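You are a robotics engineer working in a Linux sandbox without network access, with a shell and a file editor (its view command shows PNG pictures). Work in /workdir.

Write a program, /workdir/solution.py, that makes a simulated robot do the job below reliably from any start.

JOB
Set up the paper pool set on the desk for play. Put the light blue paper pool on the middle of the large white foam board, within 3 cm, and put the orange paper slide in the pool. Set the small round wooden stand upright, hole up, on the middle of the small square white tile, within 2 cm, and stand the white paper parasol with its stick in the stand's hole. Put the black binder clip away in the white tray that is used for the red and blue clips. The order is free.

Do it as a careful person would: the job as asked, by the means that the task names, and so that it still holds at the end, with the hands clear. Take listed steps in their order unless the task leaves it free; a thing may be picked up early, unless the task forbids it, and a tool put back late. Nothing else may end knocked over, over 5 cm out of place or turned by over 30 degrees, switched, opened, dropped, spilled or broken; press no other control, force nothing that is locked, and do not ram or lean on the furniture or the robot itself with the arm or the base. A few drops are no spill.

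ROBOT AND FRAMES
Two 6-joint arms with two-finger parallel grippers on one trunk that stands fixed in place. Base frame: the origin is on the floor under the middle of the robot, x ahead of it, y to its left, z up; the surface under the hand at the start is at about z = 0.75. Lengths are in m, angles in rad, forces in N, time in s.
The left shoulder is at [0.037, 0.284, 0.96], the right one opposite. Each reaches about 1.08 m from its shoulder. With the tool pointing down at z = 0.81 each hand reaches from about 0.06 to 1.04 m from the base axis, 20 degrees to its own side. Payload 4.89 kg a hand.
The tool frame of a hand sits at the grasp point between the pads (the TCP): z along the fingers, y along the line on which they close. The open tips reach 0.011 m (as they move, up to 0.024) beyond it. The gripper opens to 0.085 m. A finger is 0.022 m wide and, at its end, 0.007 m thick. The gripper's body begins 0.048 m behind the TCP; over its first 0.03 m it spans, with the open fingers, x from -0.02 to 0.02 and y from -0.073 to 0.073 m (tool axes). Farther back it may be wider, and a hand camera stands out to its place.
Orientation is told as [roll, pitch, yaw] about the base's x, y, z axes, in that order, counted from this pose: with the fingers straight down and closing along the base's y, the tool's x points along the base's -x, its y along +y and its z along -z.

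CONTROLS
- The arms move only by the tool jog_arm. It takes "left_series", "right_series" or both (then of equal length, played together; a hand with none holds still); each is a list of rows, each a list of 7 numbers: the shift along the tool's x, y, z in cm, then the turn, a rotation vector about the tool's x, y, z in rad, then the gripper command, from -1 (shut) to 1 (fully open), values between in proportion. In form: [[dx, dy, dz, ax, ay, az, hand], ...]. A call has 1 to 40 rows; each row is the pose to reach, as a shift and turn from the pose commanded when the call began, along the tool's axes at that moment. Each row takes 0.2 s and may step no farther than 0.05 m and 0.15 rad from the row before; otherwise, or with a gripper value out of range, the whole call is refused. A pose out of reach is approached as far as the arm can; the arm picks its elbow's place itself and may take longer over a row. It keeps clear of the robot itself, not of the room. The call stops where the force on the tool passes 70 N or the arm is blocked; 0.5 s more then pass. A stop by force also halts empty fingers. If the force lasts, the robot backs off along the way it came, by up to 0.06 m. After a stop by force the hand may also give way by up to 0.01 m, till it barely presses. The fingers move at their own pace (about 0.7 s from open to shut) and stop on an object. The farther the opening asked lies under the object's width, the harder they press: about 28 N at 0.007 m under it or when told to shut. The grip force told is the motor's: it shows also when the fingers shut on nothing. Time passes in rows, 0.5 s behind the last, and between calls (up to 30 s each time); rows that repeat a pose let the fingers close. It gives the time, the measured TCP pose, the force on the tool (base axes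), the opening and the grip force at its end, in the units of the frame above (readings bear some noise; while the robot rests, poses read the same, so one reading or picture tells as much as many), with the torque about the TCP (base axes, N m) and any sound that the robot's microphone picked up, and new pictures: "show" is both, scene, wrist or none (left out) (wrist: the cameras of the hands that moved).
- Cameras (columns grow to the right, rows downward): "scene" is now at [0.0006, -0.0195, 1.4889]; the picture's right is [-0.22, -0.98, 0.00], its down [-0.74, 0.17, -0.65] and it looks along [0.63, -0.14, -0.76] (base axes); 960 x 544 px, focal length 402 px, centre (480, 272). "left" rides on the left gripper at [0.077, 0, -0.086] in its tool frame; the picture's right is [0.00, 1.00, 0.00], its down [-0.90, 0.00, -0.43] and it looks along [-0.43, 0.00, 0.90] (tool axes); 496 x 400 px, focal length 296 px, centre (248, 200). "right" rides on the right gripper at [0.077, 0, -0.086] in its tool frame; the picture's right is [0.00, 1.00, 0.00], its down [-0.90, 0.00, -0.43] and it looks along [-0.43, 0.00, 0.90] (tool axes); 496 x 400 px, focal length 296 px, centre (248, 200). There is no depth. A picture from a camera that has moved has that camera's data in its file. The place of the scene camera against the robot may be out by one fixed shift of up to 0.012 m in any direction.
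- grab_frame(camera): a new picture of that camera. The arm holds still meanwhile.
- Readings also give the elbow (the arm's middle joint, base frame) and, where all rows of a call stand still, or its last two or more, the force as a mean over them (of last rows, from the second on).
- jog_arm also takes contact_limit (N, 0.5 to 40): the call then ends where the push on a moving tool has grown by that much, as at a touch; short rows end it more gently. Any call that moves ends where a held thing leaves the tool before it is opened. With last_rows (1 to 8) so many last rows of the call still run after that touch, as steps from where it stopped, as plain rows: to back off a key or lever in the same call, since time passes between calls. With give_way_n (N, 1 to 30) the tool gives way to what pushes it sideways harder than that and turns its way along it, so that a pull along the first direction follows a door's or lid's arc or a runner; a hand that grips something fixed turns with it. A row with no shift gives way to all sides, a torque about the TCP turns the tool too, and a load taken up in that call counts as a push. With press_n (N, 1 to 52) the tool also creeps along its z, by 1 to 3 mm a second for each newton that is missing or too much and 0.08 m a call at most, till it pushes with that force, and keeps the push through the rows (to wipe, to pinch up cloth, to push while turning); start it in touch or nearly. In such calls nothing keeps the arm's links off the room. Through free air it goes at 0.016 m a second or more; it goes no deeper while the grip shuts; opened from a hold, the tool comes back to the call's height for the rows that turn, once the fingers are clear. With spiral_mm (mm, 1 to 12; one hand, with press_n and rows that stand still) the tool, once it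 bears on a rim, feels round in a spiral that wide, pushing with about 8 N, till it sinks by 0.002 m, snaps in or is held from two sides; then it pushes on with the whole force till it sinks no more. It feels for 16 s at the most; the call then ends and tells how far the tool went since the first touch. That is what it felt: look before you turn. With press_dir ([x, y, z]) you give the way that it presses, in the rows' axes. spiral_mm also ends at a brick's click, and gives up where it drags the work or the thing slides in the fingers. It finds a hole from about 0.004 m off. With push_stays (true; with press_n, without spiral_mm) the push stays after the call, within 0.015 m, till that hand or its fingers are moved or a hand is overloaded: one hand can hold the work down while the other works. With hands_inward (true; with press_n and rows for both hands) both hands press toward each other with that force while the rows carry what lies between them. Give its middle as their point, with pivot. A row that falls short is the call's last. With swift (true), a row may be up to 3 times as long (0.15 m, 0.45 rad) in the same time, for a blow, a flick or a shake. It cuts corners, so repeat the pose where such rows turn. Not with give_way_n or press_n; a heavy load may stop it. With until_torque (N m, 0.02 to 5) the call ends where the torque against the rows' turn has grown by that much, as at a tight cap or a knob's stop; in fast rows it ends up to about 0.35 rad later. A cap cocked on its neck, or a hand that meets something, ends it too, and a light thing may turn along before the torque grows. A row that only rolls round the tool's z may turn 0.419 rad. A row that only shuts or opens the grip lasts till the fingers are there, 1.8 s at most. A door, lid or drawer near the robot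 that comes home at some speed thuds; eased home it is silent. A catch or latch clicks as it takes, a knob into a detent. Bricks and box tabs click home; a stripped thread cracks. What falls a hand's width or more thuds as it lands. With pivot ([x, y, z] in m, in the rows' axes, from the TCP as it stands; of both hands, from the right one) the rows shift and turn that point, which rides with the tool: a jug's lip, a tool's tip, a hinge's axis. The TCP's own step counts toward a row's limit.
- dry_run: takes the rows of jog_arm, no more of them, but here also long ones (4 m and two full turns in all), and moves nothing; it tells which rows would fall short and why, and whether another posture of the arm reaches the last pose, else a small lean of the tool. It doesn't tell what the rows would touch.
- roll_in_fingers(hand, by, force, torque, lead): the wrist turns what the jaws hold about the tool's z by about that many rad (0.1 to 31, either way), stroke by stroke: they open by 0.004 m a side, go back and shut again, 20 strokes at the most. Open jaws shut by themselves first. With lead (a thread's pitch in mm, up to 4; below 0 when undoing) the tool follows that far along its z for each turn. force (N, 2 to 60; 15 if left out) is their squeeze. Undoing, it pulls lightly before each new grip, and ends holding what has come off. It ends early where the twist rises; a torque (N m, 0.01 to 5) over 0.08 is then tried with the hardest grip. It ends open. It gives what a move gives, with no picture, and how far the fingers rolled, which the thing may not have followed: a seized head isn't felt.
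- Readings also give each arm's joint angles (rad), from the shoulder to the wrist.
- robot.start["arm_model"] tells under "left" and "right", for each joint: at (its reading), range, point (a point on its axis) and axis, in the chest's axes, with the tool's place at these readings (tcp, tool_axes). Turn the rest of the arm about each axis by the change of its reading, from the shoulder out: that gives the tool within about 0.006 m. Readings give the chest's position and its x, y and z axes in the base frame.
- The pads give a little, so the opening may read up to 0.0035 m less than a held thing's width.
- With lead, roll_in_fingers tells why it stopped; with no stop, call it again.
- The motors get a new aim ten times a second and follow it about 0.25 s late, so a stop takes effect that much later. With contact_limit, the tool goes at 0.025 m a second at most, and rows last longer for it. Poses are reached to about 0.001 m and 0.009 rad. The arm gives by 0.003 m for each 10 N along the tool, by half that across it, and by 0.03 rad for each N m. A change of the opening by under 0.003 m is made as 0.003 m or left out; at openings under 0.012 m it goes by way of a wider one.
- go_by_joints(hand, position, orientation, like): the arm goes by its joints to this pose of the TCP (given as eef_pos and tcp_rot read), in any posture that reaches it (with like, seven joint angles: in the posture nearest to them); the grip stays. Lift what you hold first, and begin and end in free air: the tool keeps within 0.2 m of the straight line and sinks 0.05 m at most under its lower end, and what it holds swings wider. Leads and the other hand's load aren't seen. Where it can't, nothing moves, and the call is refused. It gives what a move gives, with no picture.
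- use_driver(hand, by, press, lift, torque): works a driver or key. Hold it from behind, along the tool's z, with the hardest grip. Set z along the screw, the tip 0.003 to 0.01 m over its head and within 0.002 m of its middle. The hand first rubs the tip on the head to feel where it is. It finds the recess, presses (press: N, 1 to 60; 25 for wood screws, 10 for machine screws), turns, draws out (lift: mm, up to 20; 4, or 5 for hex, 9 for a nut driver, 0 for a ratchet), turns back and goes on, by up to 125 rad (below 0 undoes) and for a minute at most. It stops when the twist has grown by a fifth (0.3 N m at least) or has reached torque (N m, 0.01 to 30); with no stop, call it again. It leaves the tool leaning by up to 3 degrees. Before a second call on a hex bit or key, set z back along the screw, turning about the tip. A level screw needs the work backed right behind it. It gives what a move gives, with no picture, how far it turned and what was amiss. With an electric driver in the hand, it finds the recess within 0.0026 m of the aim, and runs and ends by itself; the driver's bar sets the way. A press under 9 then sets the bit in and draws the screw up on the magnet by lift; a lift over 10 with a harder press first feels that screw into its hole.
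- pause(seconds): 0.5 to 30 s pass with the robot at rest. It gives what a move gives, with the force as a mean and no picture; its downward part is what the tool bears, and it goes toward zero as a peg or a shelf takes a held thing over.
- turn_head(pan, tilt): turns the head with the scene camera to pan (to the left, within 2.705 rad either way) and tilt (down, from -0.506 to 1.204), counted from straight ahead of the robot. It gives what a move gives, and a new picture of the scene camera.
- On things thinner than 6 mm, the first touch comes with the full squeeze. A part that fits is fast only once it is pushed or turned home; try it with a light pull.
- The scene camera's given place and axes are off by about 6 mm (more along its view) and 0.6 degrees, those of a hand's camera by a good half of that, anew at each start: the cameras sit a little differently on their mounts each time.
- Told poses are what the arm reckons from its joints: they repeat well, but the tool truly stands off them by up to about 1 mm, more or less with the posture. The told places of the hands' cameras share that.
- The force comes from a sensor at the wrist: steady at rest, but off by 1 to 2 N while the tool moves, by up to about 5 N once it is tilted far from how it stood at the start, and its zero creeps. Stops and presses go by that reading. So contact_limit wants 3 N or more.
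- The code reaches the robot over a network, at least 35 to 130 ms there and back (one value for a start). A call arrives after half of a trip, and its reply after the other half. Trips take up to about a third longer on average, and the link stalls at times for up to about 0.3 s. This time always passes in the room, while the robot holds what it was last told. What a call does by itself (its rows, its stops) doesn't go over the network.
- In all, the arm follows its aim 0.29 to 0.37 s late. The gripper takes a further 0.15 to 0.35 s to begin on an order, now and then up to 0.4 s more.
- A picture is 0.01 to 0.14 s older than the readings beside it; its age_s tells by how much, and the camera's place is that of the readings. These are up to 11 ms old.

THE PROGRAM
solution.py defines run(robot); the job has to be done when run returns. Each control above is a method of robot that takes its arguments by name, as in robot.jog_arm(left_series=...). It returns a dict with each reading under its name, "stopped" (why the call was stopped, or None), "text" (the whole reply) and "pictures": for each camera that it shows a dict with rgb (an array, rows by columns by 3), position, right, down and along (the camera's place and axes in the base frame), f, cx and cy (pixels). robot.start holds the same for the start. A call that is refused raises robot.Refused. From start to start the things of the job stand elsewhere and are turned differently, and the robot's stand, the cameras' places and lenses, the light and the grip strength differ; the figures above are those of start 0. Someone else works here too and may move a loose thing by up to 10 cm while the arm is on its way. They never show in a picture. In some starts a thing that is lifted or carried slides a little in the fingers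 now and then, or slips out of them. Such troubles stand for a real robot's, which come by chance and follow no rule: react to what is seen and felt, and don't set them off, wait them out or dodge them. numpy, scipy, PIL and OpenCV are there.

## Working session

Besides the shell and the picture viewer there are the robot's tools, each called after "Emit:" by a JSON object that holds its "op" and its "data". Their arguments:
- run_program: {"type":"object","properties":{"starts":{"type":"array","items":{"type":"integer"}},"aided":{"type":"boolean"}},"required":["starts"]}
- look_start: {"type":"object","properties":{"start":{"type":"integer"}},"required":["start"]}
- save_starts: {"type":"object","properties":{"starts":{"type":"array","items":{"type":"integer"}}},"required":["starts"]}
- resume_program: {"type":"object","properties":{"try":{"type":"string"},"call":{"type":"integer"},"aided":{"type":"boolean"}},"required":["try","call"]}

Start 0 reads:
clock: 0.0
left_eef_pos: [0.5218, 0.2046, 1.0703]
left_tcp_rot: [0.0, 0.0, 0.0]
left_ft_force: [0.0, 0.0, 0.0]
left_wrist_torque: [0.0, 0.0, 0.0]
left_finger_gap: 0.0851
left_grip_force: 0.0
left_joint angles: [0.169, 0.014, 0.0, 1.744, 1.758, 1.571, 0.171]
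left_elbow: [0.0649, 0.4122, 1.3851]
right_eef_pos: [0.6481, -0.2556, 1.0682]
right_tcp_rot: [0.0, 0.0, 0.0]
right_ft_force: [0.0, 0.0, 0.0]
right_wrist_torque: [0.0, 0.0, 0.0]
right_finger_gap: 0.0851
right_grip_force: 0.1
right_joint angles: [0.051, 0.258, 0.0, 1.468, 1.726, 1.571, 0.052]
right_elbow: [0.168, -0.4072, 1.3712]
chest position: [-0.0, -0.0, 0.9601]
chest axes: [[1.0, -0.0002, 0.0], [0.0002, 1.0, 0.0], [0.0, 0.0, 1.0]]
head pan, tilt: [-0.222, 0.869]
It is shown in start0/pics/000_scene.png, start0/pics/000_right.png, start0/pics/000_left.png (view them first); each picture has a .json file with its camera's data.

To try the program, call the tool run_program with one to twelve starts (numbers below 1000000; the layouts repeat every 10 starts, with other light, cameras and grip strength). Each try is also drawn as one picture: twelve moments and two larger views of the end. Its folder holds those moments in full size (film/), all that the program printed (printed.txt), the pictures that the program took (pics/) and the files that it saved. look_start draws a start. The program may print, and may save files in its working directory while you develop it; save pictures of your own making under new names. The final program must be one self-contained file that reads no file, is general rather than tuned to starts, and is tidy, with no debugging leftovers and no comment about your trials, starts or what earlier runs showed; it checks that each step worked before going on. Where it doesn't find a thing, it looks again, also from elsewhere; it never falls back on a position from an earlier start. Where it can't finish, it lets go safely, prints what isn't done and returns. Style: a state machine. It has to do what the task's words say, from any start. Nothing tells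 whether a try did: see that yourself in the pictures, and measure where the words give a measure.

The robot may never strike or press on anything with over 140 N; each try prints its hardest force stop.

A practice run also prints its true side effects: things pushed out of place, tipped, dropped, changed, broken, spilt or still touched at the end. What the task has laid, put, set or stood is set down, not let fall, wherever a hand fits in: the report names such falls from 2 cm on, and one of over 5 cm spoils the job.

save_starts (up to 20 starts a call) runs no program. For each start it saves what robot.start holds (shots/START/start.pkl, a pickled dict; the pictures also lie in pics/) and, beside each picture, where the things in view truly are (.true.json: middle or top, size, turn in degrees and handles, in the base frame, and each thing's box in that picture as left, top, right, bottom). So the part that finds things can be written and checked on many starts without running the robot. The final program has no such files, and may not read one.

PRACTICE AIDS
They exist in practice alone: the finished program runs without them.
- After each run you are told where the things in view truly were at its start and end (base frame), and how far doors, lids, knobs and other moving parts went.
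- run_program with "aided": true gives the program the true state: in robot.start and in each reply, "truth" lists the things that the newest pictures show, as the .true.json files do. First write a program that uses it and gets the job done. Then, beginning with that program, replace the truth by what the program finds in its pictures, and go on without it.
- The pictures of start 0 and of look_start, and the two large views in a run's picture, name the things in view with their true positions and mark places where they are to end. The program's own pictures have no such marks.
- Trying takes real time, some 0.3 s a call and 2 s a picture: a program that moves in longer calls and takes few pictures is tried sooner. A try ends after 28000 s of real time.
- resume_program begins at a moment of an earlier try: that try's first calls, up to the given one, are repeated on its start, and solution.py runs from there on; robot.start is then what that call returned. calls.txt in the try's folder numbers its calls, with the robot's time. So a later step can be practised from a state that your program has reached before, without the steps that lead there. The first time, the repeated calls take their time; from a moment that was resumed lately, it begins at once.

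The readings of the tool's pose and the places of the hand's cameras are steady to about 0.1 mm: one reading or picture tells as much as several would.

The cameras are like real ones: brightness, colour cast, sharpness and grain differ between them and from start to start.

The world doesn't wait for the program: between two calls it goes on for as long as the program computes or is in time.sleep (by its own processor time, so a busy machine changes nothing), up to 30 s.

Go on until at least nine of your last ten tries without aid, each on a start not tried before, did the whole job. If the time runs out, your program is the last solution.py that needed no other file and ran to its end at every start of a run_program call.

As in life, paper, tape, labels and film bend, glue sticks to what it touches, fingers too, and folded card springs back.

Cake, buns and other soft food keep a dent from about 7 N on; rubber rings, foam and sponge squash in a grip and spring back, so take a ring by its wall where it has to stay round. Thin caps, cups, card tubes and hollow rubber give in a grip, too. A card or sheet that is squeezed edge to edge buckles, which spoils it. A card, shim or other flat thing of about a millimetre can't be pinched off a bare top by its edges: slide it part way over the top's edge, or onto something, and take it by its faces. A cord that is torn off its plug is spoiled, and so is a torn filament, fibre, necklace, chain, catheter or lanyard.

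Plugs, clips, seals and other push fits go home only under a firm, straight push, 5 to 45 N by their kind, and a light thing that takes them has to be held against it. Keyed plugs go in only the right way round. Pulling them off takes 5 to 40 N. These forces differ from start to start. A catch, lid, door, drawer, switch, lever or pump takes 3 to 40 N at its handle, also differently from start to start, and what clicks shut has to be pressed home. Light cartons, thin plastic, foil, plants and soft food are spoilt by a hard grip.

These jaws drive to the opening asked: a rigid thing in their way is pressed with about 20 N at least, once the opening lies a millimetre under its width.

```bash
cd /workdir; ls -laR . | head -50; cat start0/pics/*.json; nproc; free -g; python3 -V; pip list 2>/dev/null | head -50
```

```text
.:
total 16
drwxr-xr-x  4 agent agent 4096 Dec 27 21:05 .
drwxr-xr-x 22 root  root  4096 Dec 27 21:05 ..
drwxr-xr-x  2 agent agent 4096 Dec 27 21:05 pics
drwxr-xr-x  3 agent agent 4096 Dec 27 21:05 start0

./pics:
total 8
drwxr-xr-x 2 agent agent 4096 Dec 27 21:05 .
drwxr-xr-x 4 agent agent 4096 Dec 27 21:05 ..

./start0:
total 12
drwxr-xr-x 3 agent agent 4096 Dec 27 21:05 .
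drwxr-xr-x 4 agent agent 4096 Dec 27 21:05 ..
drwxr-xr-x 2 agent agent 4096 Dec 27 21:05 pics

./start0/pics:
total 1416
drwxr-xr-x 2 agent agent   4096 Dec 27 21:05 .
drwxr-xr-x 3 agent agent   4096 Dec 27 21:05 ..
-rw-r--r-- 1 agent agent    197 Jan  1  1970 000_left.json
-rw-r--r-- 1 agent agent 283448 Jan  1  1970 000_left.png
-rw-r--r-- 1 agent agent    193 Jan  1  1970 000_right.json
-rw-r--r-- 1 agent agent 322832 Jan  1  1970 000_right.png
-rw-r--r-- 1 agent agent    200 Jan  1  1970 000_scene.json
-rw-r--r-- 1 agent agent 817629 Jan  1  1970 000_scene.png
{"position": [0.4454, 0.2054, 1.1562], "right": [-0.0003, 1.0, -0.0004], "down": [0.9021, 0.0004, 0.4314], "along": [0.4314, -0.0002, -0.9021], "f": 295.9, "cx": 248.0, "cy": 200.0, "age_s": 0.104}{"position": [0.5713, -0.2565, 1.1537], "right": [0.0003, 1.0, -0.0], "down": [0.9024, -0.0002, 0.431], "along": [0.431, -0.0001, -0.9024], "f": 295.9, "cx": 248.0, "cy": 200.0, "age_s": 0.103}{"position": [0.0006, -0.0195, 1.4889], "right": [-0.2197, -0.9756, 0.0], "down": [-0.7446, 0.1677, -0.6461], "along": [0.6303, -0.1419, -0.7632], "f": 402.4, "cx": 480.0, "cy": 272.0, "age_s": 0.112}2
               total        used        free      shared  buff/cache   available
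Mem:               3           0           3           0           0           3
Swap:              0           0           0
Python 3.13.15
```

View /workdir/start0/pics/000_scene.png

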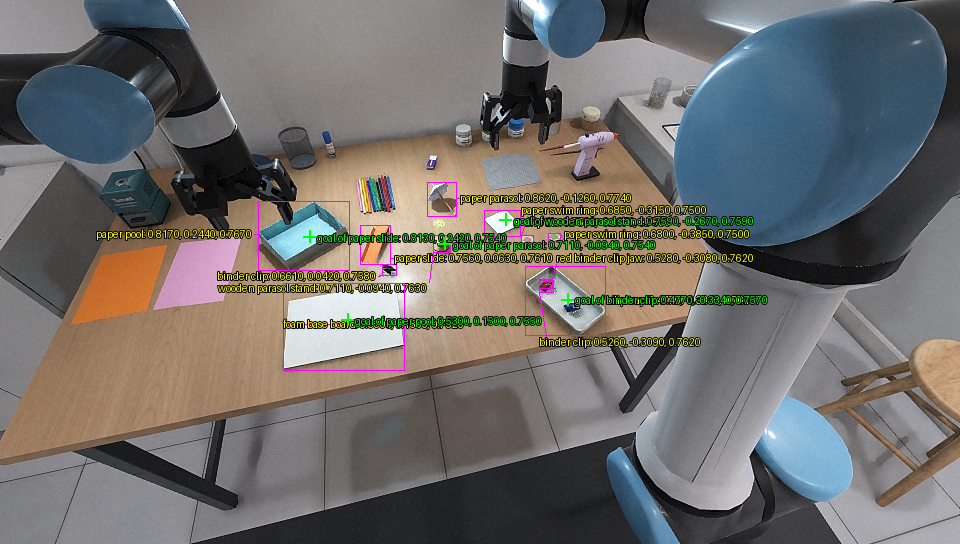

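View /workdir/start0/pics/000_right.png

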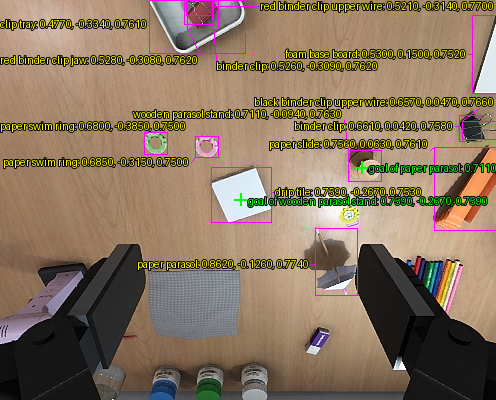

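View /workdir/start0/pics/000_left.png

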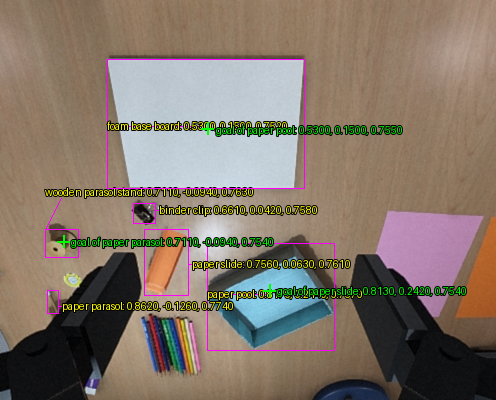

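Emit:
{"op": "save_starts", "data": {"starts": [0,1,2,3,4,5,6,7,8,9,10,11,12,13,14,15,16,17,18,19]}}

```text
shots/0: start.pkl, pics/000_scene.true.json, pics/000_right.true.json, pics/000_left.true.json
shots/1: start.pkl, pics/000_scene.true.json, pics/000_right.true.json, pics/000_left.true.json
shots/2: start.pkl, pics/000_scene.true.json, pics/000_right.true.json, pics/000_left.true.json
shots/3: start.pkl, pics/000_scene.true.json, pics/000_right.true.json, pics/000_left.true.json
shots/4: start.pkl, pics/000_scene.true.json, pics/000_right.true.json, pics/000_left.true.json
shots/5: start.pkl, pics/000_scene.true.json, pics/000_right.true.json, pics/000_left.true.json
shots/6: start.pkl, pics/000_scene.true.json, pics/000_right.true.json, pics/000_left.true.json
shots/7: start.pkl, pics/000_scene.true.json, pics/000_right.true.json, pics/000_left.true.json
shots/8: start.pkl, pics/000_scene.true.json, pics/000_right.true.json, pics/000_left.true.json
shots/9: start.pkl, pics/000_scene.true.json, pics/000_right.true.json, pics/000_left.true.json
shots/10: start.pkl, pics/000_scene.true.json, pics/000_right.true.json, pics/000_left.true.json
shots/11: start.pkl, pics/000_scene.true.json, pics/000_right.true.json, pics/000_left.true.json
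shots/12: start.pkl, pics/000_scene.true.json, pics/000_right.true.json, pics/000_left.true.json
shots/13: start.pkl, pics/000_scene.true.json, pics/000_right.true.json, pics/000_left.true.json
shots/14: start.pkl, pics/000_scene.true.json, pics/000_right.true.json, pics/000_left.true.json
shots/15: start.pkl, pics/000_scene.true.json, pics/000_right.true.json, pics/000_left.true.json
shots/16: start.pkl, pics/000_scene.true.json, pics/000_right.true.json, pics/000_left.true.json
shots/17: start.pkl, pics/000_scene.true.json, pics/000_right.true.json, pics/000_left.true.json
shots/18: start.pkl, pics/000_scene.true.json, pics/000_right.true.json, pics/000_left.true.json
shots/19: start.pkl, pics/000_scene.true.json, pics/000_right.true.json, pics/000_left.true.json
```

```bash
cd /workdir; ls shots/0 shots/0/pics; cat shots/0/pics/000_scene.true.json; echo; python3 -c "
import pickle
d=pickle.load(open('shots/0/start.pkl','rb'))
for k,v in d.items():
    if k=='pictures':
        for c,p in v.items(): print(c,{a:(b if a!='rgb' else b.shape) for a,b in p.items()})
    else: print(k,v)
"; python3 -c "
import numpy,scipy,PIL,cv2;print(numpy.__version__,scipy.__version__,PIL.__version__,cv2.__version__)
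import matplotlib"
```

```text
shots/0:
pics
start.pkl

shots/0/pics:
000_left.json
000_left.png
000_left.true.json
000_right.json
000_right.png
000_right.true.json
000_scene.json
000_scene.png
000_scene.true.json
{"time_s": 0.0, "things": [{"name": "binder clip", "centre": [0.661, 0.042, 0.758], "size": [0.019, 0.032, 0.013], "yaw": 125.0, "tilt": 0, "foot_top_z": [0.751, 0.764], "box": [382, 264, 396, 275]}, {"name": "clip tray", "centre": [0.477, -0.334, 0.761], "size": [0.17, 0.09, 0.022], "yaw": -154.0, "tilt": 0, "foot_top_z": [0.75, 0.772], "box": [525, 266, 605, 335]}, {"name": "paper pool", "centre": [0.817, 0.244, 0.767], "size": [0.173, 0.143, 0.034], "yaw": 122.0, "tilt": 0, "foot_top_z": [0.75, 0.784], "box": [258, 201, 349, 270]}, {"name": "foam base board", "top": [0.53, 0.15, 0.755], "size": [0.23, 0.16], "yaw": -90.0}, {"name": "paper slide", "centre": [0.756, 0.063, 0.761], "corners": [[0.811, 0.055, 0.757], [0.7, 0.108, 0.758], [0.685, 0.073, 0.758], [0.8, 0.029, 0.757]], "top_z": 0.776, "own_corners": [[0.7, 0.108, 0.758], [0.685, 0.073, 0.758], [0.794, 0.032, 0.75], [0.805, 0.057, 0.75]], "lies_open": 0.75, "box": [360, 225, 390, 264]}, {"name": "wooden parasol stand", "centre": [0.711, -0.094, 0.763], "size": [0.042, 0.042, 0.026], "yaw": 110.0, "tilt": 0, "foot_top_z": [0.75, 0.776], "box": [433, 235, 450, 252]}, {"name": "drip tile", "centre": [0.759, -0.267, 0.753], "size": [0.07, 0.07, 0.006], "yaw": -70.0, "tilt": 0, "foot_top_z": [0.75, 0.756], "box": [484, 210, 520, 236]}, {"name": "paper parasol", "centre": [0.862, -0.126, 0.774], "size": [0.077, 0.079, 0.114], "yaw": -75.0, "tilt": 67, "foot_top_z": [0.704, 0.845], "box": [427, 182, 456, 216]}, {"name": "parasol stand hole", "top": [0.711, -0.094, 0.754], "size": [0.008, 0.008], "yaw": 110.0},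 {"name": "foam base board", "centre": [0.53, 0.15, 0.752], "size": [0.24, 0.17, 0.005], "yaw": -90.0, "tilt": 0, "foot_top_z": [0.75, 0.755], "box": [283, 283, 404, 370]}, {"name": "paper swim ring", "centre": [0.685, -0.315, 0.75], "corners": [[0.696, -0.326, 0.75], [0.691, -0.301, 0.75], [0.674, -0.304, 0.75], [0.674, -0.326, 0.75]], "top_z": 0.75, "own_corners": [[0.674, -0.304, 0.75], [0.674, -0.326, 0.75], [0.696, -0.326, 0.75], [0.696, -0.304, 0.75]], "lies_open": 1.0, "box": [521, 235, 533, 244]}, {"name": "red binder clip upper wire", "centre": [0.521, -0.314, 0.77], "handles": [[0.515, -0.318, 0.777]], "moves": "turns", "axis": [-0.64, 0.77, 0.0], "pivot": [0.533, -0.304, 0.757], "now": -0.0, "shut_open": [0.0, 160.0]}, {"name": "red binder clip jaw", "centre": [0.528, -0.308, 0.762], "moves": "turns", "axis": [0.64, -0.77, 0.0], "pivot": [0.522, -0.312, 0.768], "now": -0.0, "shut_open": [0.0, 38.0], "box": [539, 279, 552, 288]}, {"name": "binder clip", "centre": [0.526, -0.309, 0.762], "size": [0.019, 0.032, 0.013], "yaw": -140.0, "tilt": 0, "foot_top_z": [0.755, 0.768], "box": [539, 280, 553, 292]}, {"name": "paper swim ring", "centre": [0.68, -0.385, 0.75], "corners": [[0.694, -0.379, 0.75], [0.674, -0.37, 0.75], [0.666, -0.391, 0.75], [0.68, -0.401, 0.75]], "top_z": 0.75, "own_corners": [[0.669, -0.374, 0.75], [0.669, -0.396, 0.75], [0.691, -0.396, 0.75], [0.691, -0.375, 0.75]], "lies_open": 1.0, "box": [548, 233, 560, 241]}, {"name": "black binder clip upper wire", "centre": [0.657, 0.047, 0.766], "handles": [[0.653, 0.054, 0.773]], "moves": "turns", "axis": [0.81, 0.58, 0.0], "pivot": [0.666, 0.034, 0.753], "now": -0.0, "shut_open": [0.0, 160.0]}]}
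stopped None
text clock: 0.0
left_eef_pos: [0.5218, 0.2046, 1.0703]
left_tcp_rot: [0.0, 0.0, 0.0]
left_ft_force: [0.0, 0.0, 0.0]
left_wrist_torque: [0.0, 0.0, 0.0]
left_finger_gap: 0.0851
left_grip_force: 0.0
left_joint angles: [0.169, 0.014, 0.0, 1.744, 1.758, 1.571, 0.171]
left_elbow: [0.0649, 0.4122, 1.3851]
right_eef_pos: [0.6481, -0.2556, 1.0682]
right_tcp_rot: [0.0, 0.0, 0.0]
right_ft_force: [0.0, 0.0, 0.0]
right_wrist_torque: [0.0, 0.0, 0.0]
right_finger_gap: 0.0851
right_grip_force: 0.1
right_joint angles: [0.051, 0.258, 0.0, 1.468, 1.726, 1.571, 0.052]
right_elbow: [0.168, -0.4072, 1.3712]
chest position: [-0.0, -0.0, 0.9601]
chest axes: [[1.0, -0.0002, 0.0], [0.0002, 1.0, 0.0], [0.0, 0.0, 1.0]]
head pan, tilt: [-0.222, 0.869]
clock 0.0
left_eef_pos [0.5218, 0.2046, 1.0703]
left_tcp_rot [0.0, 0.0, 0.0]
left_ft_force [0.0, 0.0, 0.0]
left_wrist_torque [0.0, 0.0, 0.0]
left_finger_gap 0.0851
left_grip_force 0.0
left_joint angles [0.169, 0.014, 0.0, 1.744, 1.758, 1.571, 0.171]
left_elbow [0.0649, 0.4122, 1.3851]
right_eef_pos [0.6481, -0.2556, 1.0682]
right_tcp_rot [0.0, 0.0, 0.0]
right_ft_force [0.0, 0.0, 0.0]
right_wrist_torque [0.0, 0.0, 0.0]
right_finger_gap 0.0851
right_grip_force 0.1
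right_joint angles [0.051, 0.258, 0.0, 1.468, 1.726, 1.571, 0.052]
right_elbow [0.168, -0.4072, 1.3712]
chest position [-0.0, -0.0, 0.9601]
chest axes [[1.0, -0.0002, 0.0], [0.0002, 1.0, 0.0], [0.0, 0.0, 1.0]]
head pan, tilt [-0.222, 0.869]
scene {'position': array([ 6.0000e-04, -1.9500e-02,  1.4889e+00]), 'right': array([-0.2197, -0.9756,  0.    ]), 'down': array([-0.7446,  0.1677, -0.6461]), 'along': array([ 0.6303, -0.1419, -0.7632]), 'f': 402.4, 'cx': 480.0, 'cy': 272.0, 'age_s': 0.112, 'rgb': (544, 960, 3)}
right {'position': array([ 0.5713, -0.2565,  1.1537]), 'right': array([ 3.e-04,  1.e+00, -0.e+00]), 'down': array([ 9.024e-01, -2.000e-04,  4.310e-01]), 'along': array([ 4.310e-01, -1.000e-04, -9.024e-01]), 'f': 295.9, 'cx': 248.0, 'cy': 200.0, 'age_s': 0.103, 'rgb': (400, 496, 3)}
left {'position': array([0.4454, 0.2054, 1.1562]), 'right': array([-3.e-04,  1.e+00, -4.e-04]), 'down': array([9.021e-01, 4.000e-04, 4.314e-01]), 'along': array([ 4.314e-01, -2.000e-04, -9.021e-01]), 'f': 295.9, 'cx': 248.0, 'cy': 200.0, 'age_s': 0.104, 'rgb': (400, 496, 3)}
arm_model {'left': {'at': [0.17, 0.01449, 0.0, 1.74271, 1.75807, 1.57045, 0.17017], 'range': [[-2.96706, 2.96706], [-1.65806, 1.95477], [0.0, 0.0], [0.03491, 2.86234], [-1.15192, 4.76475], [-2.96706, 2.96706], [-3.05433, 3.05433]], 'point': [[0.06, 0.42, 0.0], [0.0367, 0.284, 0.0], [0.0367, 0.284, 0.0], [0.0649, 0.4121, 0.425], [0.4446, 0.3469, 0.3522], [0.4231, 0.2217, 0.3522], [0.5217, 0.2048, 0.2523]], 'axis': [[0.0, 0.0, -1.0], [0.1692, 0.9856, 0.0], [0.0, 0.0, 0.0], [0.1692, 0.9856, 0.0], [-0.1692, -0.9856, 0.0], [0.9856, -0.1692, 0.0007], [-0.0006, 0.0004, 1.0]], 'slides': [False, False, False, False, False, False, False], 'tcp': [0.5218, 0.2047, 0.1103], 'tool_axes': [[-1.0, -0.0002, -0.0006], [-0.0002, 1.0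, -0.0004], [0.0006, -0.0004, -1.0]]}, 'right': {'at': [0.05131, 0.25866, 0.0, 1.46747, 1.72613, 1.57062, 0.05184], 'range': [[-2.96706, 2.96706], [-1.65806, 1.95477], [0.0, 0.0], [0.03491, 2.86234], [-1.15192, 4.76475], [-2.96706, 2.96706], [-3.05433, 3.05433]], 'point': [[0.06, -0.42, 0.0], [0.0529, -0.2822, 0.0], [0.0529, -0.2822, 0.0], [0.1682, -0.4074, 0.4109], [0.555, -0.3875, 0.3502], [0.5485, -0.2607, 0.3502], [0.6483, -0.2556, 0.2502]], 'axis': [[0.0, 0.0, 1.0], [-0.0513, 0.9987, 0.0], [0.0, 0.0, 0.0], [-0.0513, 0.9987, 0.0], [0.0513, -0.9987, 0.0], [-0.9987, -0.0513, 0.0002], [-0.0002, 0.0002, -1.0]], 'slides': [False, False, False, False, False, False, False], 'tcp': [0.6483, -0.2555, 0.1081], 'tool_axes': [[-1.0, 0.0005, 0.0002], [0.0005, 1.0, 0.0002], [-0.0002, 0.0002, -1.0]]}}
2.3.5 1.16.1 12.3.0 4.12.0Traceback (most recent call last):
  File "<string>", line 3, in <module>
    import matplotlib
ModuleNotFoundError: No module named 'matplotlib'
```

View /workdir/shots/0/pics/000_scene.png

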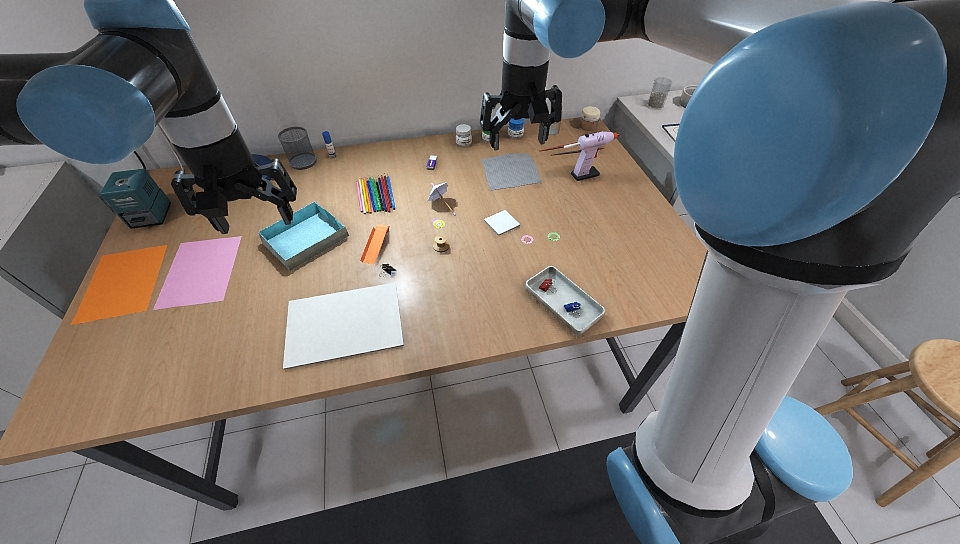

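```bash
cd /workdir; mkdir -p view; cat > tools_m.py <<'E'
import pickle, json, numpy as np, cv2
for a in (0,4,8):
    ims=[]
    for s in range(a,a+4):
        d=pickle.load(open(f'shots/{s}/start.pkl','rb'))
        im=d['pictures']['scene']['rgb'][:,:,::-1].copy()
        cv2.putText(im,str(s),(10,530),0,1,(0,0,255),2)
        ims.append(im)
    cv2.imwrite(f'view/m{a}.png',np.vstack([np.hstack(ims[:2]),np.hstack(ims[2:])]))
for s in range(20):
    d=pickle.load(open(f'shots/{s}/start.pkl','rb'))
    print('--',s,d['left_eef_pos'],d['right_eef_pos'],d['head pan, tilt'],d['pictures']['scene']['position'],d['pictures']['scene']['f'],d['pictures']['left']['f'],d['pictures']['right']['f'], d['chest position'])
    seen={}
    for c in ('scene','left','right'):
        for t in json.load(open(f'shots/{s}/pics/000_{c}.true.json'))['things']:
            seen[(t['name'],tuple(t.get('centre',t.get('top'))))]=t
    for (n,c),t in sorted(seen.items()):
        if 'wire' in n or 'jaw' in n or 'ring' in n: continue
        if s<11: print('   ',n,c,t.get('size'),t.get('yaw'),t.get('tilt'),t.get('top_z',''))
E
python3 tools_m.py
```

```text
-- 0 [0.5218, 0.2046, 1.0703] [0.6481, -0.2556, 1.0682] [-0.222, 0.869] [ 6.0000e-04 -1.9500e-02  1.4889e+00] 402.4 295.9 295.9 [-0.0, -0.0, 0.9601]
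    binder clip (0.526, -0.309, 0.762) [0.019, 0.032, 0.013] -140.0 0 
    binder clip (0.661, 0.042, 0.758) [0.019, 0.032, 0.013] 125.0 0 
    clip tray (0.477, -0.334, 0.761) [0.17, 0.09, 0.022] -154.0 0 
    drip tile (0.759, -0.267, 0.753) [0.07, 0.07, 0.006] -70.0 0 
    foam base board (0.53, 0.15, 0.752) [0.24, 0.17, 0.005] -90.0 0 
    foam base board (0.53, 0.15, 0.755) [0.23, 0.16] -90.0 None 
    paper parasol (0.862, -0.126, 0.774) [0.077, 0.079, 0.114] -75.0 67 
    paper pool (0.817, 0.244, 0.767) [0.173, 0.143, 0.034] 122.0 0 
    paper slide (0.756, 0.063, 0.761) None None None 0.776
    parasol stand hole (0.711, -0.094, 0.754) [0.008, 0.008] 110.0 None 
    wooden parasol stand (0.711, -0.094, 0.763) [0.042, 0.042, 0.026] 110.0 0 
-- 1 [0.5449, 0.1323, 1.0291] [0.6076, -0.4316, 1.0518] [0.024, 0.963] [-0.0039  0.0021  1.4808] 335.3 295.9 295.9 [-0.0, 0.0, 0.9601]
    binder clip (0.419, -0.42, 0.762) [0.019, 0.032, 0.013] 105.0 0 
    binder clip (0.751, 0.109, 0.758) [0.019, 0.032, 0.013] -130.0 0 
    clip tray (0.417, -0.365, 0.761) [0.17, 0.09, 0.022] 91.0 0 
    drip tile (0.666, -0.174, 0.753) [0.07, 0.07, 0.006] 39.0 0 
    foam base board (0.53, 0.05, 0.752) [0.24, 0.17, 0.005] -90.0 0 
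    foam base board (0.53, 0.05, 0.755) [0.23, 0.16] -90.0 None 
    paper parasol (0.862, -0.226, 0.774) [0.077, 0.079, 0.114] -75.0 67 
    paper pool (0.911, 0.144, 0.767) [0.173, 0.143, 0.034] -6.0 0 
    paper slide (0.756, -0.037, 0.761) None None None 0.776
    parasol stand hole (0.73, -0.306, 0.754) [0.008, 0.008] -106.0 None 
    wooden parasol stand (0.73, -0.306, 0.763) [0.042, 0.042, 0.026] -106.0 0 
-- 2 [0.631, 0.3272, 1.0007] [0.6356, -0.1935, 1.0252] [-0.183, 0.82] [ 0.0043 -0.0167  1.4931] 389.6 295.9 295.9 [0.0, -0.0001, 0.9601]
    binder clip (0.564, -0.328, 0.762) [0.019, 0.032, 0.013] -24.0 0 
    binder clip (0.681, 0.189, 0.758) [0.019, 0.032, 0.013] -104.0 0 
    clip tray (0.539, -0.328, 0.761) [0.17, 0.09, 0.022] -3.0 0 
    drip tile (0.438, -0.103, 0.753) [0.07, 0.07, 0.006] -35.0 0 
    foam base board (0.53, 0.15, 0.755) [0.23, 0.16] -90.0 None 
    paper parasol (0.862, -0.126, 0.774) [0.077, 0.079, 0.114] -75.0 67 
    paper pool (0.91, 0.256, 0.767) [0.173, 0.143, 0.034] 33.0 0 
    paper slide (0.756, 0.063, 0.761) None None None 0.776
    parasol stand hole (0.733, -0.017, 0.754) [0.008, 0.008] -70.0 None 
    wooden parasol stand (0.733, -0.017, 0.763) [0.042, 0.042, 0.026] -70.0 0 
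-- 3 [0.5313, 0.1784, 1.0563] [0.5224, -0.2944, 1.0982] [-0.227, 0.827] [ 0.0031 -0.0206  1.4926] 415.6 295.9 295.9 [-0.0, -0.0001, 0.9602]
    binder clip (0.494, -0.425, 0.762) [0.019, 0.032, 0.013] 61.0 0 
    binder clip (0.672, 0.12, 0.758) [0.019, 0.032, 0.013] -12.0 0 
    clip tray (0.492, -0.45, 0.761) [0.17, 0.09, 0.022] 82.0 0 
    drip tile (0.676, -0.1, 0.753) [0.07, 0.07, 0.006] 104.0 0 
    foam base board (0.53, 0.1, 0.752) [0.24, 0.17, 0.005] -90.0 0 
    foam base board (0.53, 0.1, 0.755) [0.23, 0.16] -90.0 None 
    paper parasol (0.862, -0.176, 0.774) [0.077, 0.079, 0.114] -75.0 67 
    paper pool (0.92, 0.213, 0.767) [0.173, 0.143, 0.034] 168.0 0 
    paper slide (0.756, 0.013, 0.761) None None None 0.776
    parasol stand hole (0.722, -0.273, 0.754) [0.008, 0.008] 113.0 None 
    wooden parasol stand (0.722, -0.273, 0.763) [0.042, 0.042, 0.026] 113.0 0 
-- 4 [0.5625, 0.299, 1.0398] [0.5011, -0.2515, 1.0566] [0.178, 0.733] [0.0094 0.0171 1.5014] 405.6 295.9 295.9 [-0.0, -0.0001, 0.9599]
    binder clip (0.487, -0.264, 0.762) [0.019, 0.032, 0.013] -8.0 0 
    binder clip (0.879, 0.051, 0.758) [0.019, 0.032, 0.013] -147.0 0 
    clip tray (0.538, -0.283, 0.761) [0.17, 0.09, 0.022] -22.0 0 
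    drip tile (0.495, -0.089, 0.753) [0.07, 0.07, 0.006] -86.0 0 
    foam base board (0.58, 0.1, 0.752) [0.24, 0.17, 0.005] -90.0 0 
    foam base board (0.58, 0.1, 0.755) [0.23, 0.16] -90.0 None 
    paper parasol (0.912, -0.176, 0.774) [0.077, 0.079, 0.114] -75.0 67 
    paper pool (0.802, 0.209, 0.767) [0.173, 0.143, 0.034] -23.0 0 
    paper slide (0.806, 0.013, 0.761) None None None 0.776
    parasol stand hole (0.734, -0.057, 0.754) [0.008, 0.008] 96.0 None 
    wooden parasol stand (0.734, -0.057, 0.763) [0.042, 0.042, 0.026] 96.0 0 
-- 5 [0.5838, 0.2005, 1.0887] [0.6082, -0.3214, 1.0383] [-0.265, 0.892] [-0.002  -0.0229  1.4867] 384.0 295.9 295.9 [-0.0, -0.0001, 0.96]
    binder clip (0.562, -0.282, 0.762) [0.019, 0.032, 0.013] 102.0 0 
    binder clip (0.739, -0.117, 0.758) [0.019, 0.032, 0.013] 40.0 0 
    clip tray (0.563, -0.227, 0.761) [0.17, 0.09, 0.022] 88.0 0 
    drip tile (0.773, -0.195, 0.753) [0.07, 0.07, 0.006] 99.0 0 
    foam base board (0.58, 0.05, 0.755) [0.23, 0.16] -90.0 None 
    paper parasol (0.912, -0.226, 0.774) [0.077, 0.079, 0.114] -75.0 67 
    paper pool (0.896, 0.136, 0.767) [0.173, 0.143, 0.034] 82.0 0 
    paper slide (0.806, -0.037, 0.761) None None None 0.776
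    parasol stand hole (0.79, -0.343, 0.754) [0.008, 0.008] -127.0 None 
    wooden parasol stand (0.79, -0.343, 0.763) [0.042, 0.042, 0.026] -127.0 0 
-- 6 [0.6609, 0.2695, 1.012] [0.5085, -0.2354, 1.0528] [-0.297, 0.719] [ 0.0074 -0.0285  1.5028] 370.5 295.9 295.9 [0.0001, 0.0001, 0.9599]
    binder clip (0.472, -0.347, 0.762) [0.019, 0.032, 0.013] 153.0 0 
    binder clip (0.552, -0.353, 0.762) [0.019, 0.032, 0.013] -172.0 0 
    binder clip (0.739, -0.17, 0.758) [0.019, 0.032, 0.013] -176.0 0 
    clip tray (0.497, -0.348, 0.761) [0.17, 0.09, 0.022] 174.0 0 
    drip tile (0.671, -0.282, 0.753) [0.07, 0.07, 0.006] 105.0 0 
    foam base board (0.53, 0.1, 0.755) [0.23, 0.16] -90.0 None 
    paper parasol (0.862, -0.176, 0.774) [0.077, 0.079, 0.114] -75.0 67 
    paper pool (0.914, 0.212, 0.767) [0.173, 0.143, 0.034] -43.0 0 
    paper slide (0.756, 0.013, 0.761) None None None 0.776
    parasol stand hole (0.74, -0.068, 0.754) [0.008, 0.008] 160.0 None 
    wooden parasol stand (0.74, -0.068, 0.763) [0.042, 0.042, 0.026] 160.0 0 
-- 7 [0.6507, 0.0971, 1.002] [0.5521, -0.3249, 1.081] [0.122, 0.784] [0.0074 0.0114 1.4966] 342.1 295.9 295.9 [0.0001, -0.0, 0.9601]
    binder clip (0.573, -0.368, 0.762) [0.019, 0.032, 0.013] 30.0 0 
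    binder clip (0.781, -0.252, 0.758) [0.019, 0.032, 0.013] -170.0 0 
    clip tray (0.558, -0.388, 0.761) [0.17, 0.09, 0.022] 51.0 0 
    drip tile (0.751, -0.121, 0.753) [0.07, 0.07, 0.006] 166.0 0 
    foam base board (0.58, 0.05, 0.752) [0.24, 0.17, 0.005] -90.0 0 
    foam base board (0.58, 0.05, 0.755) [0.23, 0.16] -90.0 None 
    paper parasol (0.912, -0.226, 0.774) [0.077, 0.079, 0.114] -75.0 67 
    paper pool (0.846, 0.147, 0.767) [0.173, 0.143, 0.034] -125.0 0 
    paper slide (0.806, -0.037, 0.761) None None None 0.776
    parasol stand hole (0.754, -0.333, 0.754) [0.008, 0.008] -161.0 None 
    wooden parasol stand (0.754, -0.333, 0.763) [0.042, 0.042, 0.026] -161.0 0 
-- 8 [0.5339, 0.168, 1.0906] [0.6466, -0.2805, 1.0792] [0.021, 0.826] [0.0054 0.0019 1.4927] 383.9 295.9 295.9 [0.0001, 0.0001, 0.9599]
    binder clip (0.746, -0.21, 0.758) [0.019, 0.032, 0.013] -15.0 0 
    clip tray (0.464, -0.14, 0.761) [0.17, 0.09, 0.022] -76.0 0 
    drip tile (0.594, -0.254, 0.753) [0.07, 0.07, 0.006] -172.0 0 
    foam base board (0.53, 0.15, 0.752) [0.24, 0.17, 0.005] -90.0 0 
    foam base board (0.53, 0.15, 0.755) [0.23, 0.16] -90.0 None 
    hot glue rod (0.897, -0.502, 0.868) None None None 
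    paper parasol (0.862, -0.126, 0.774) [0.077, 0.079, 0.114] -75.0 67 
    paper pool (0.812, 0.278, 0.767) [0.173, 0.143, 0.034] 92.0 0 
    paper slide (0.756, 0.063, 0.761) None None None 0.776
    parasol stand hole (0.651, -0.16, 0.754) [0.008, 0.008] 92.0 None 
    wooden parasol stand (0.651, -0.16, 0.763) [0.042, 0.042, 0.026] 92.0 0 
-- 9 [0.6165, 0.1905, 1.1013] [0.6684, -0.3607, 1.0414] [-0.311, 0.826] [ 1.1000e-03 -2.7900e-02  1.4926e+00] 360.8 295.9 295.9 [0.0001, -0.0002, 0.9599]
    binder clip (0.562, -0.324, 0.762) [0.019, 0.032, 0.013] -78.0 0 
    binder clip (0.705, -0.159, 0.758) [0.019, 0.032, 0.013] -16.0 0 
    clip tray (0.561, -0.379, 0.761) [0.17, 0.09, 0.022] -92.0 0 
    drip tile (0.65, -0.231, 0.753) [0.07, 0.07, 0.006] -14.0 0 
    foam base board (0.58, 0.05, 0.755) [0.23, 0.16] -90.0 None 
    paper parasol (0.912, -0.226, 0.774) [0.077, 0.079, 0.114] -75.0 67 
    paper pool (0.834, 0.179, 0.767) [0.173, 0.143, 0.034] 141.0 0 
    paper slide (0.806, -0.037, 0.761) None None None 0.776
    parasol stand hole (0.755, -0.307, 0.754) [0.008, 0.008] 37.0 None 
    wooden parasol stand (0.755, -0.307, 0.763) [0.042, 0.042, 0.026] 37.0 0 
-- 10 [0.5314, 0.1775, 1.0462] [0.6722, -0.3098, 1.0718] [-0.377, 0.782] [ 0.0015 -0.0347  1.4967] 341.2 295.9 295.9 [-0.0001, 0.0, 0.96]
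    binder clip (0.526, -0.309, 0.762) [0.019, 0.032, 0.013] -140.0 0 
    binder clip (0.661, 0.042, 0.758) [0.019, 0.032, 0.013] 125.0 0 
    clip tray (0.477, -0.334, 0.761) [0.17, 0.09, 0.022] -154.0 0 
    drip tile (0.759, -0.267, 0.753) [0.07, 0.07, 0.006] -70.0 0 
    foam base board (0.53, 0.15, 0.752) [0.24, 0.17, 0.005] -90.0 0 
    foam base board (0.53, 0.15, 0.755) [0.23, 0.16] -90.0 None 
    paper parasol (0.862, -0.126, 0.774) [0.077, 0.079, 0.114] -75.0 67 
    paper pool (0.817, 0.244, 0.767) [0.173, 0.143, 0.034] 122.0 0 
    paper slide (0.756, 0.063, 0.761) None None None 0.776
    parasol stand hole (0.711, -0.094, 0.754) [0.008, 0.008] 110.0 None 
    wooden parasol stand (0.711, -0.094, 0.763) [0.042, 0.042, 0.026] 110.0 0 
-- 11 [0.55, 0.1076, 1.0584] [0.6584, -0.4237, 1.0231] [-0.44, 0.745] [ 1.0000e-03 -4.1000e-02  1.5002e+00] 342.9 295.9 295.9 [0.0, -0.0001, 0.9601]
-- 12 [0.5671, 0.3293, 1.102] [0.6131, -0.2235, 1.0572] [0.045, 0.791] [0.0075 0.0042 1.4959] 332.0 295.9 295.9 [0.0, 0.0002, 0.9601]
-- 13 [0.5378, 0.1567, 1.0636] [0.6883, -0.3543, 1.054] [-0.133, 0.895] [ 1.0000e-04 -1.1600e-02  1.4864e+00] 440.3 295.9 295.9 [0.0001, 0.0, 0.9599]
-- 14 [0.6558, 0.1981, 1.0328] [0.5598, -0.2552, 1.0493] [-0.304, 0.873] [-0.0016 -0.0265  1.4884] 419.3 295.9 295.9 [-0.0001, 0.0, 0.96]
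-- 15 [0.5537, 0.089, 1.0296] [0.6408, -0.41, 1.0595] [0.175, 0.658] [0.0131 0.0174 1.5089] 327.0 295.9 295.9 [-0.0001, -0.0, 0.96]
-- 16 [0.5999, 0.2213, 1.0] [0.5658, -0.285, 1.014] [-0.169, 0.932] [-0.0029 -0.0143  1.4832] 360.2 295.9 295.9 [-0.0001, -0.0, 0.9601]
-- 17 [0.5333, 0.1704, 1.0587] [0.6688, -0.3905, 1.0412] [0.045, 0.833] [0.0049 0.0042 1.492 ] 346.0 295.9 295.9 [-0.0, 0.0, 0.96]
-- 18 [0.6294, 0.2857, 1.0194] [0.6092, -0.2182, 1.0692] [0.288, 0.916] [-0.004   0.0244  1.4846] 444.4 295.9 295.9 [-0.0001, 0.0, 0.96]
-- 19 [0.6418, 0.22, 1.0647] [0.5862, -0.45, 0.9963] [-0.354, 0.77] [ 0.0029 -0.0329  1.4979] 378.4 295.9 295.9 [-0.0001, -0.0, 0.9598]
```

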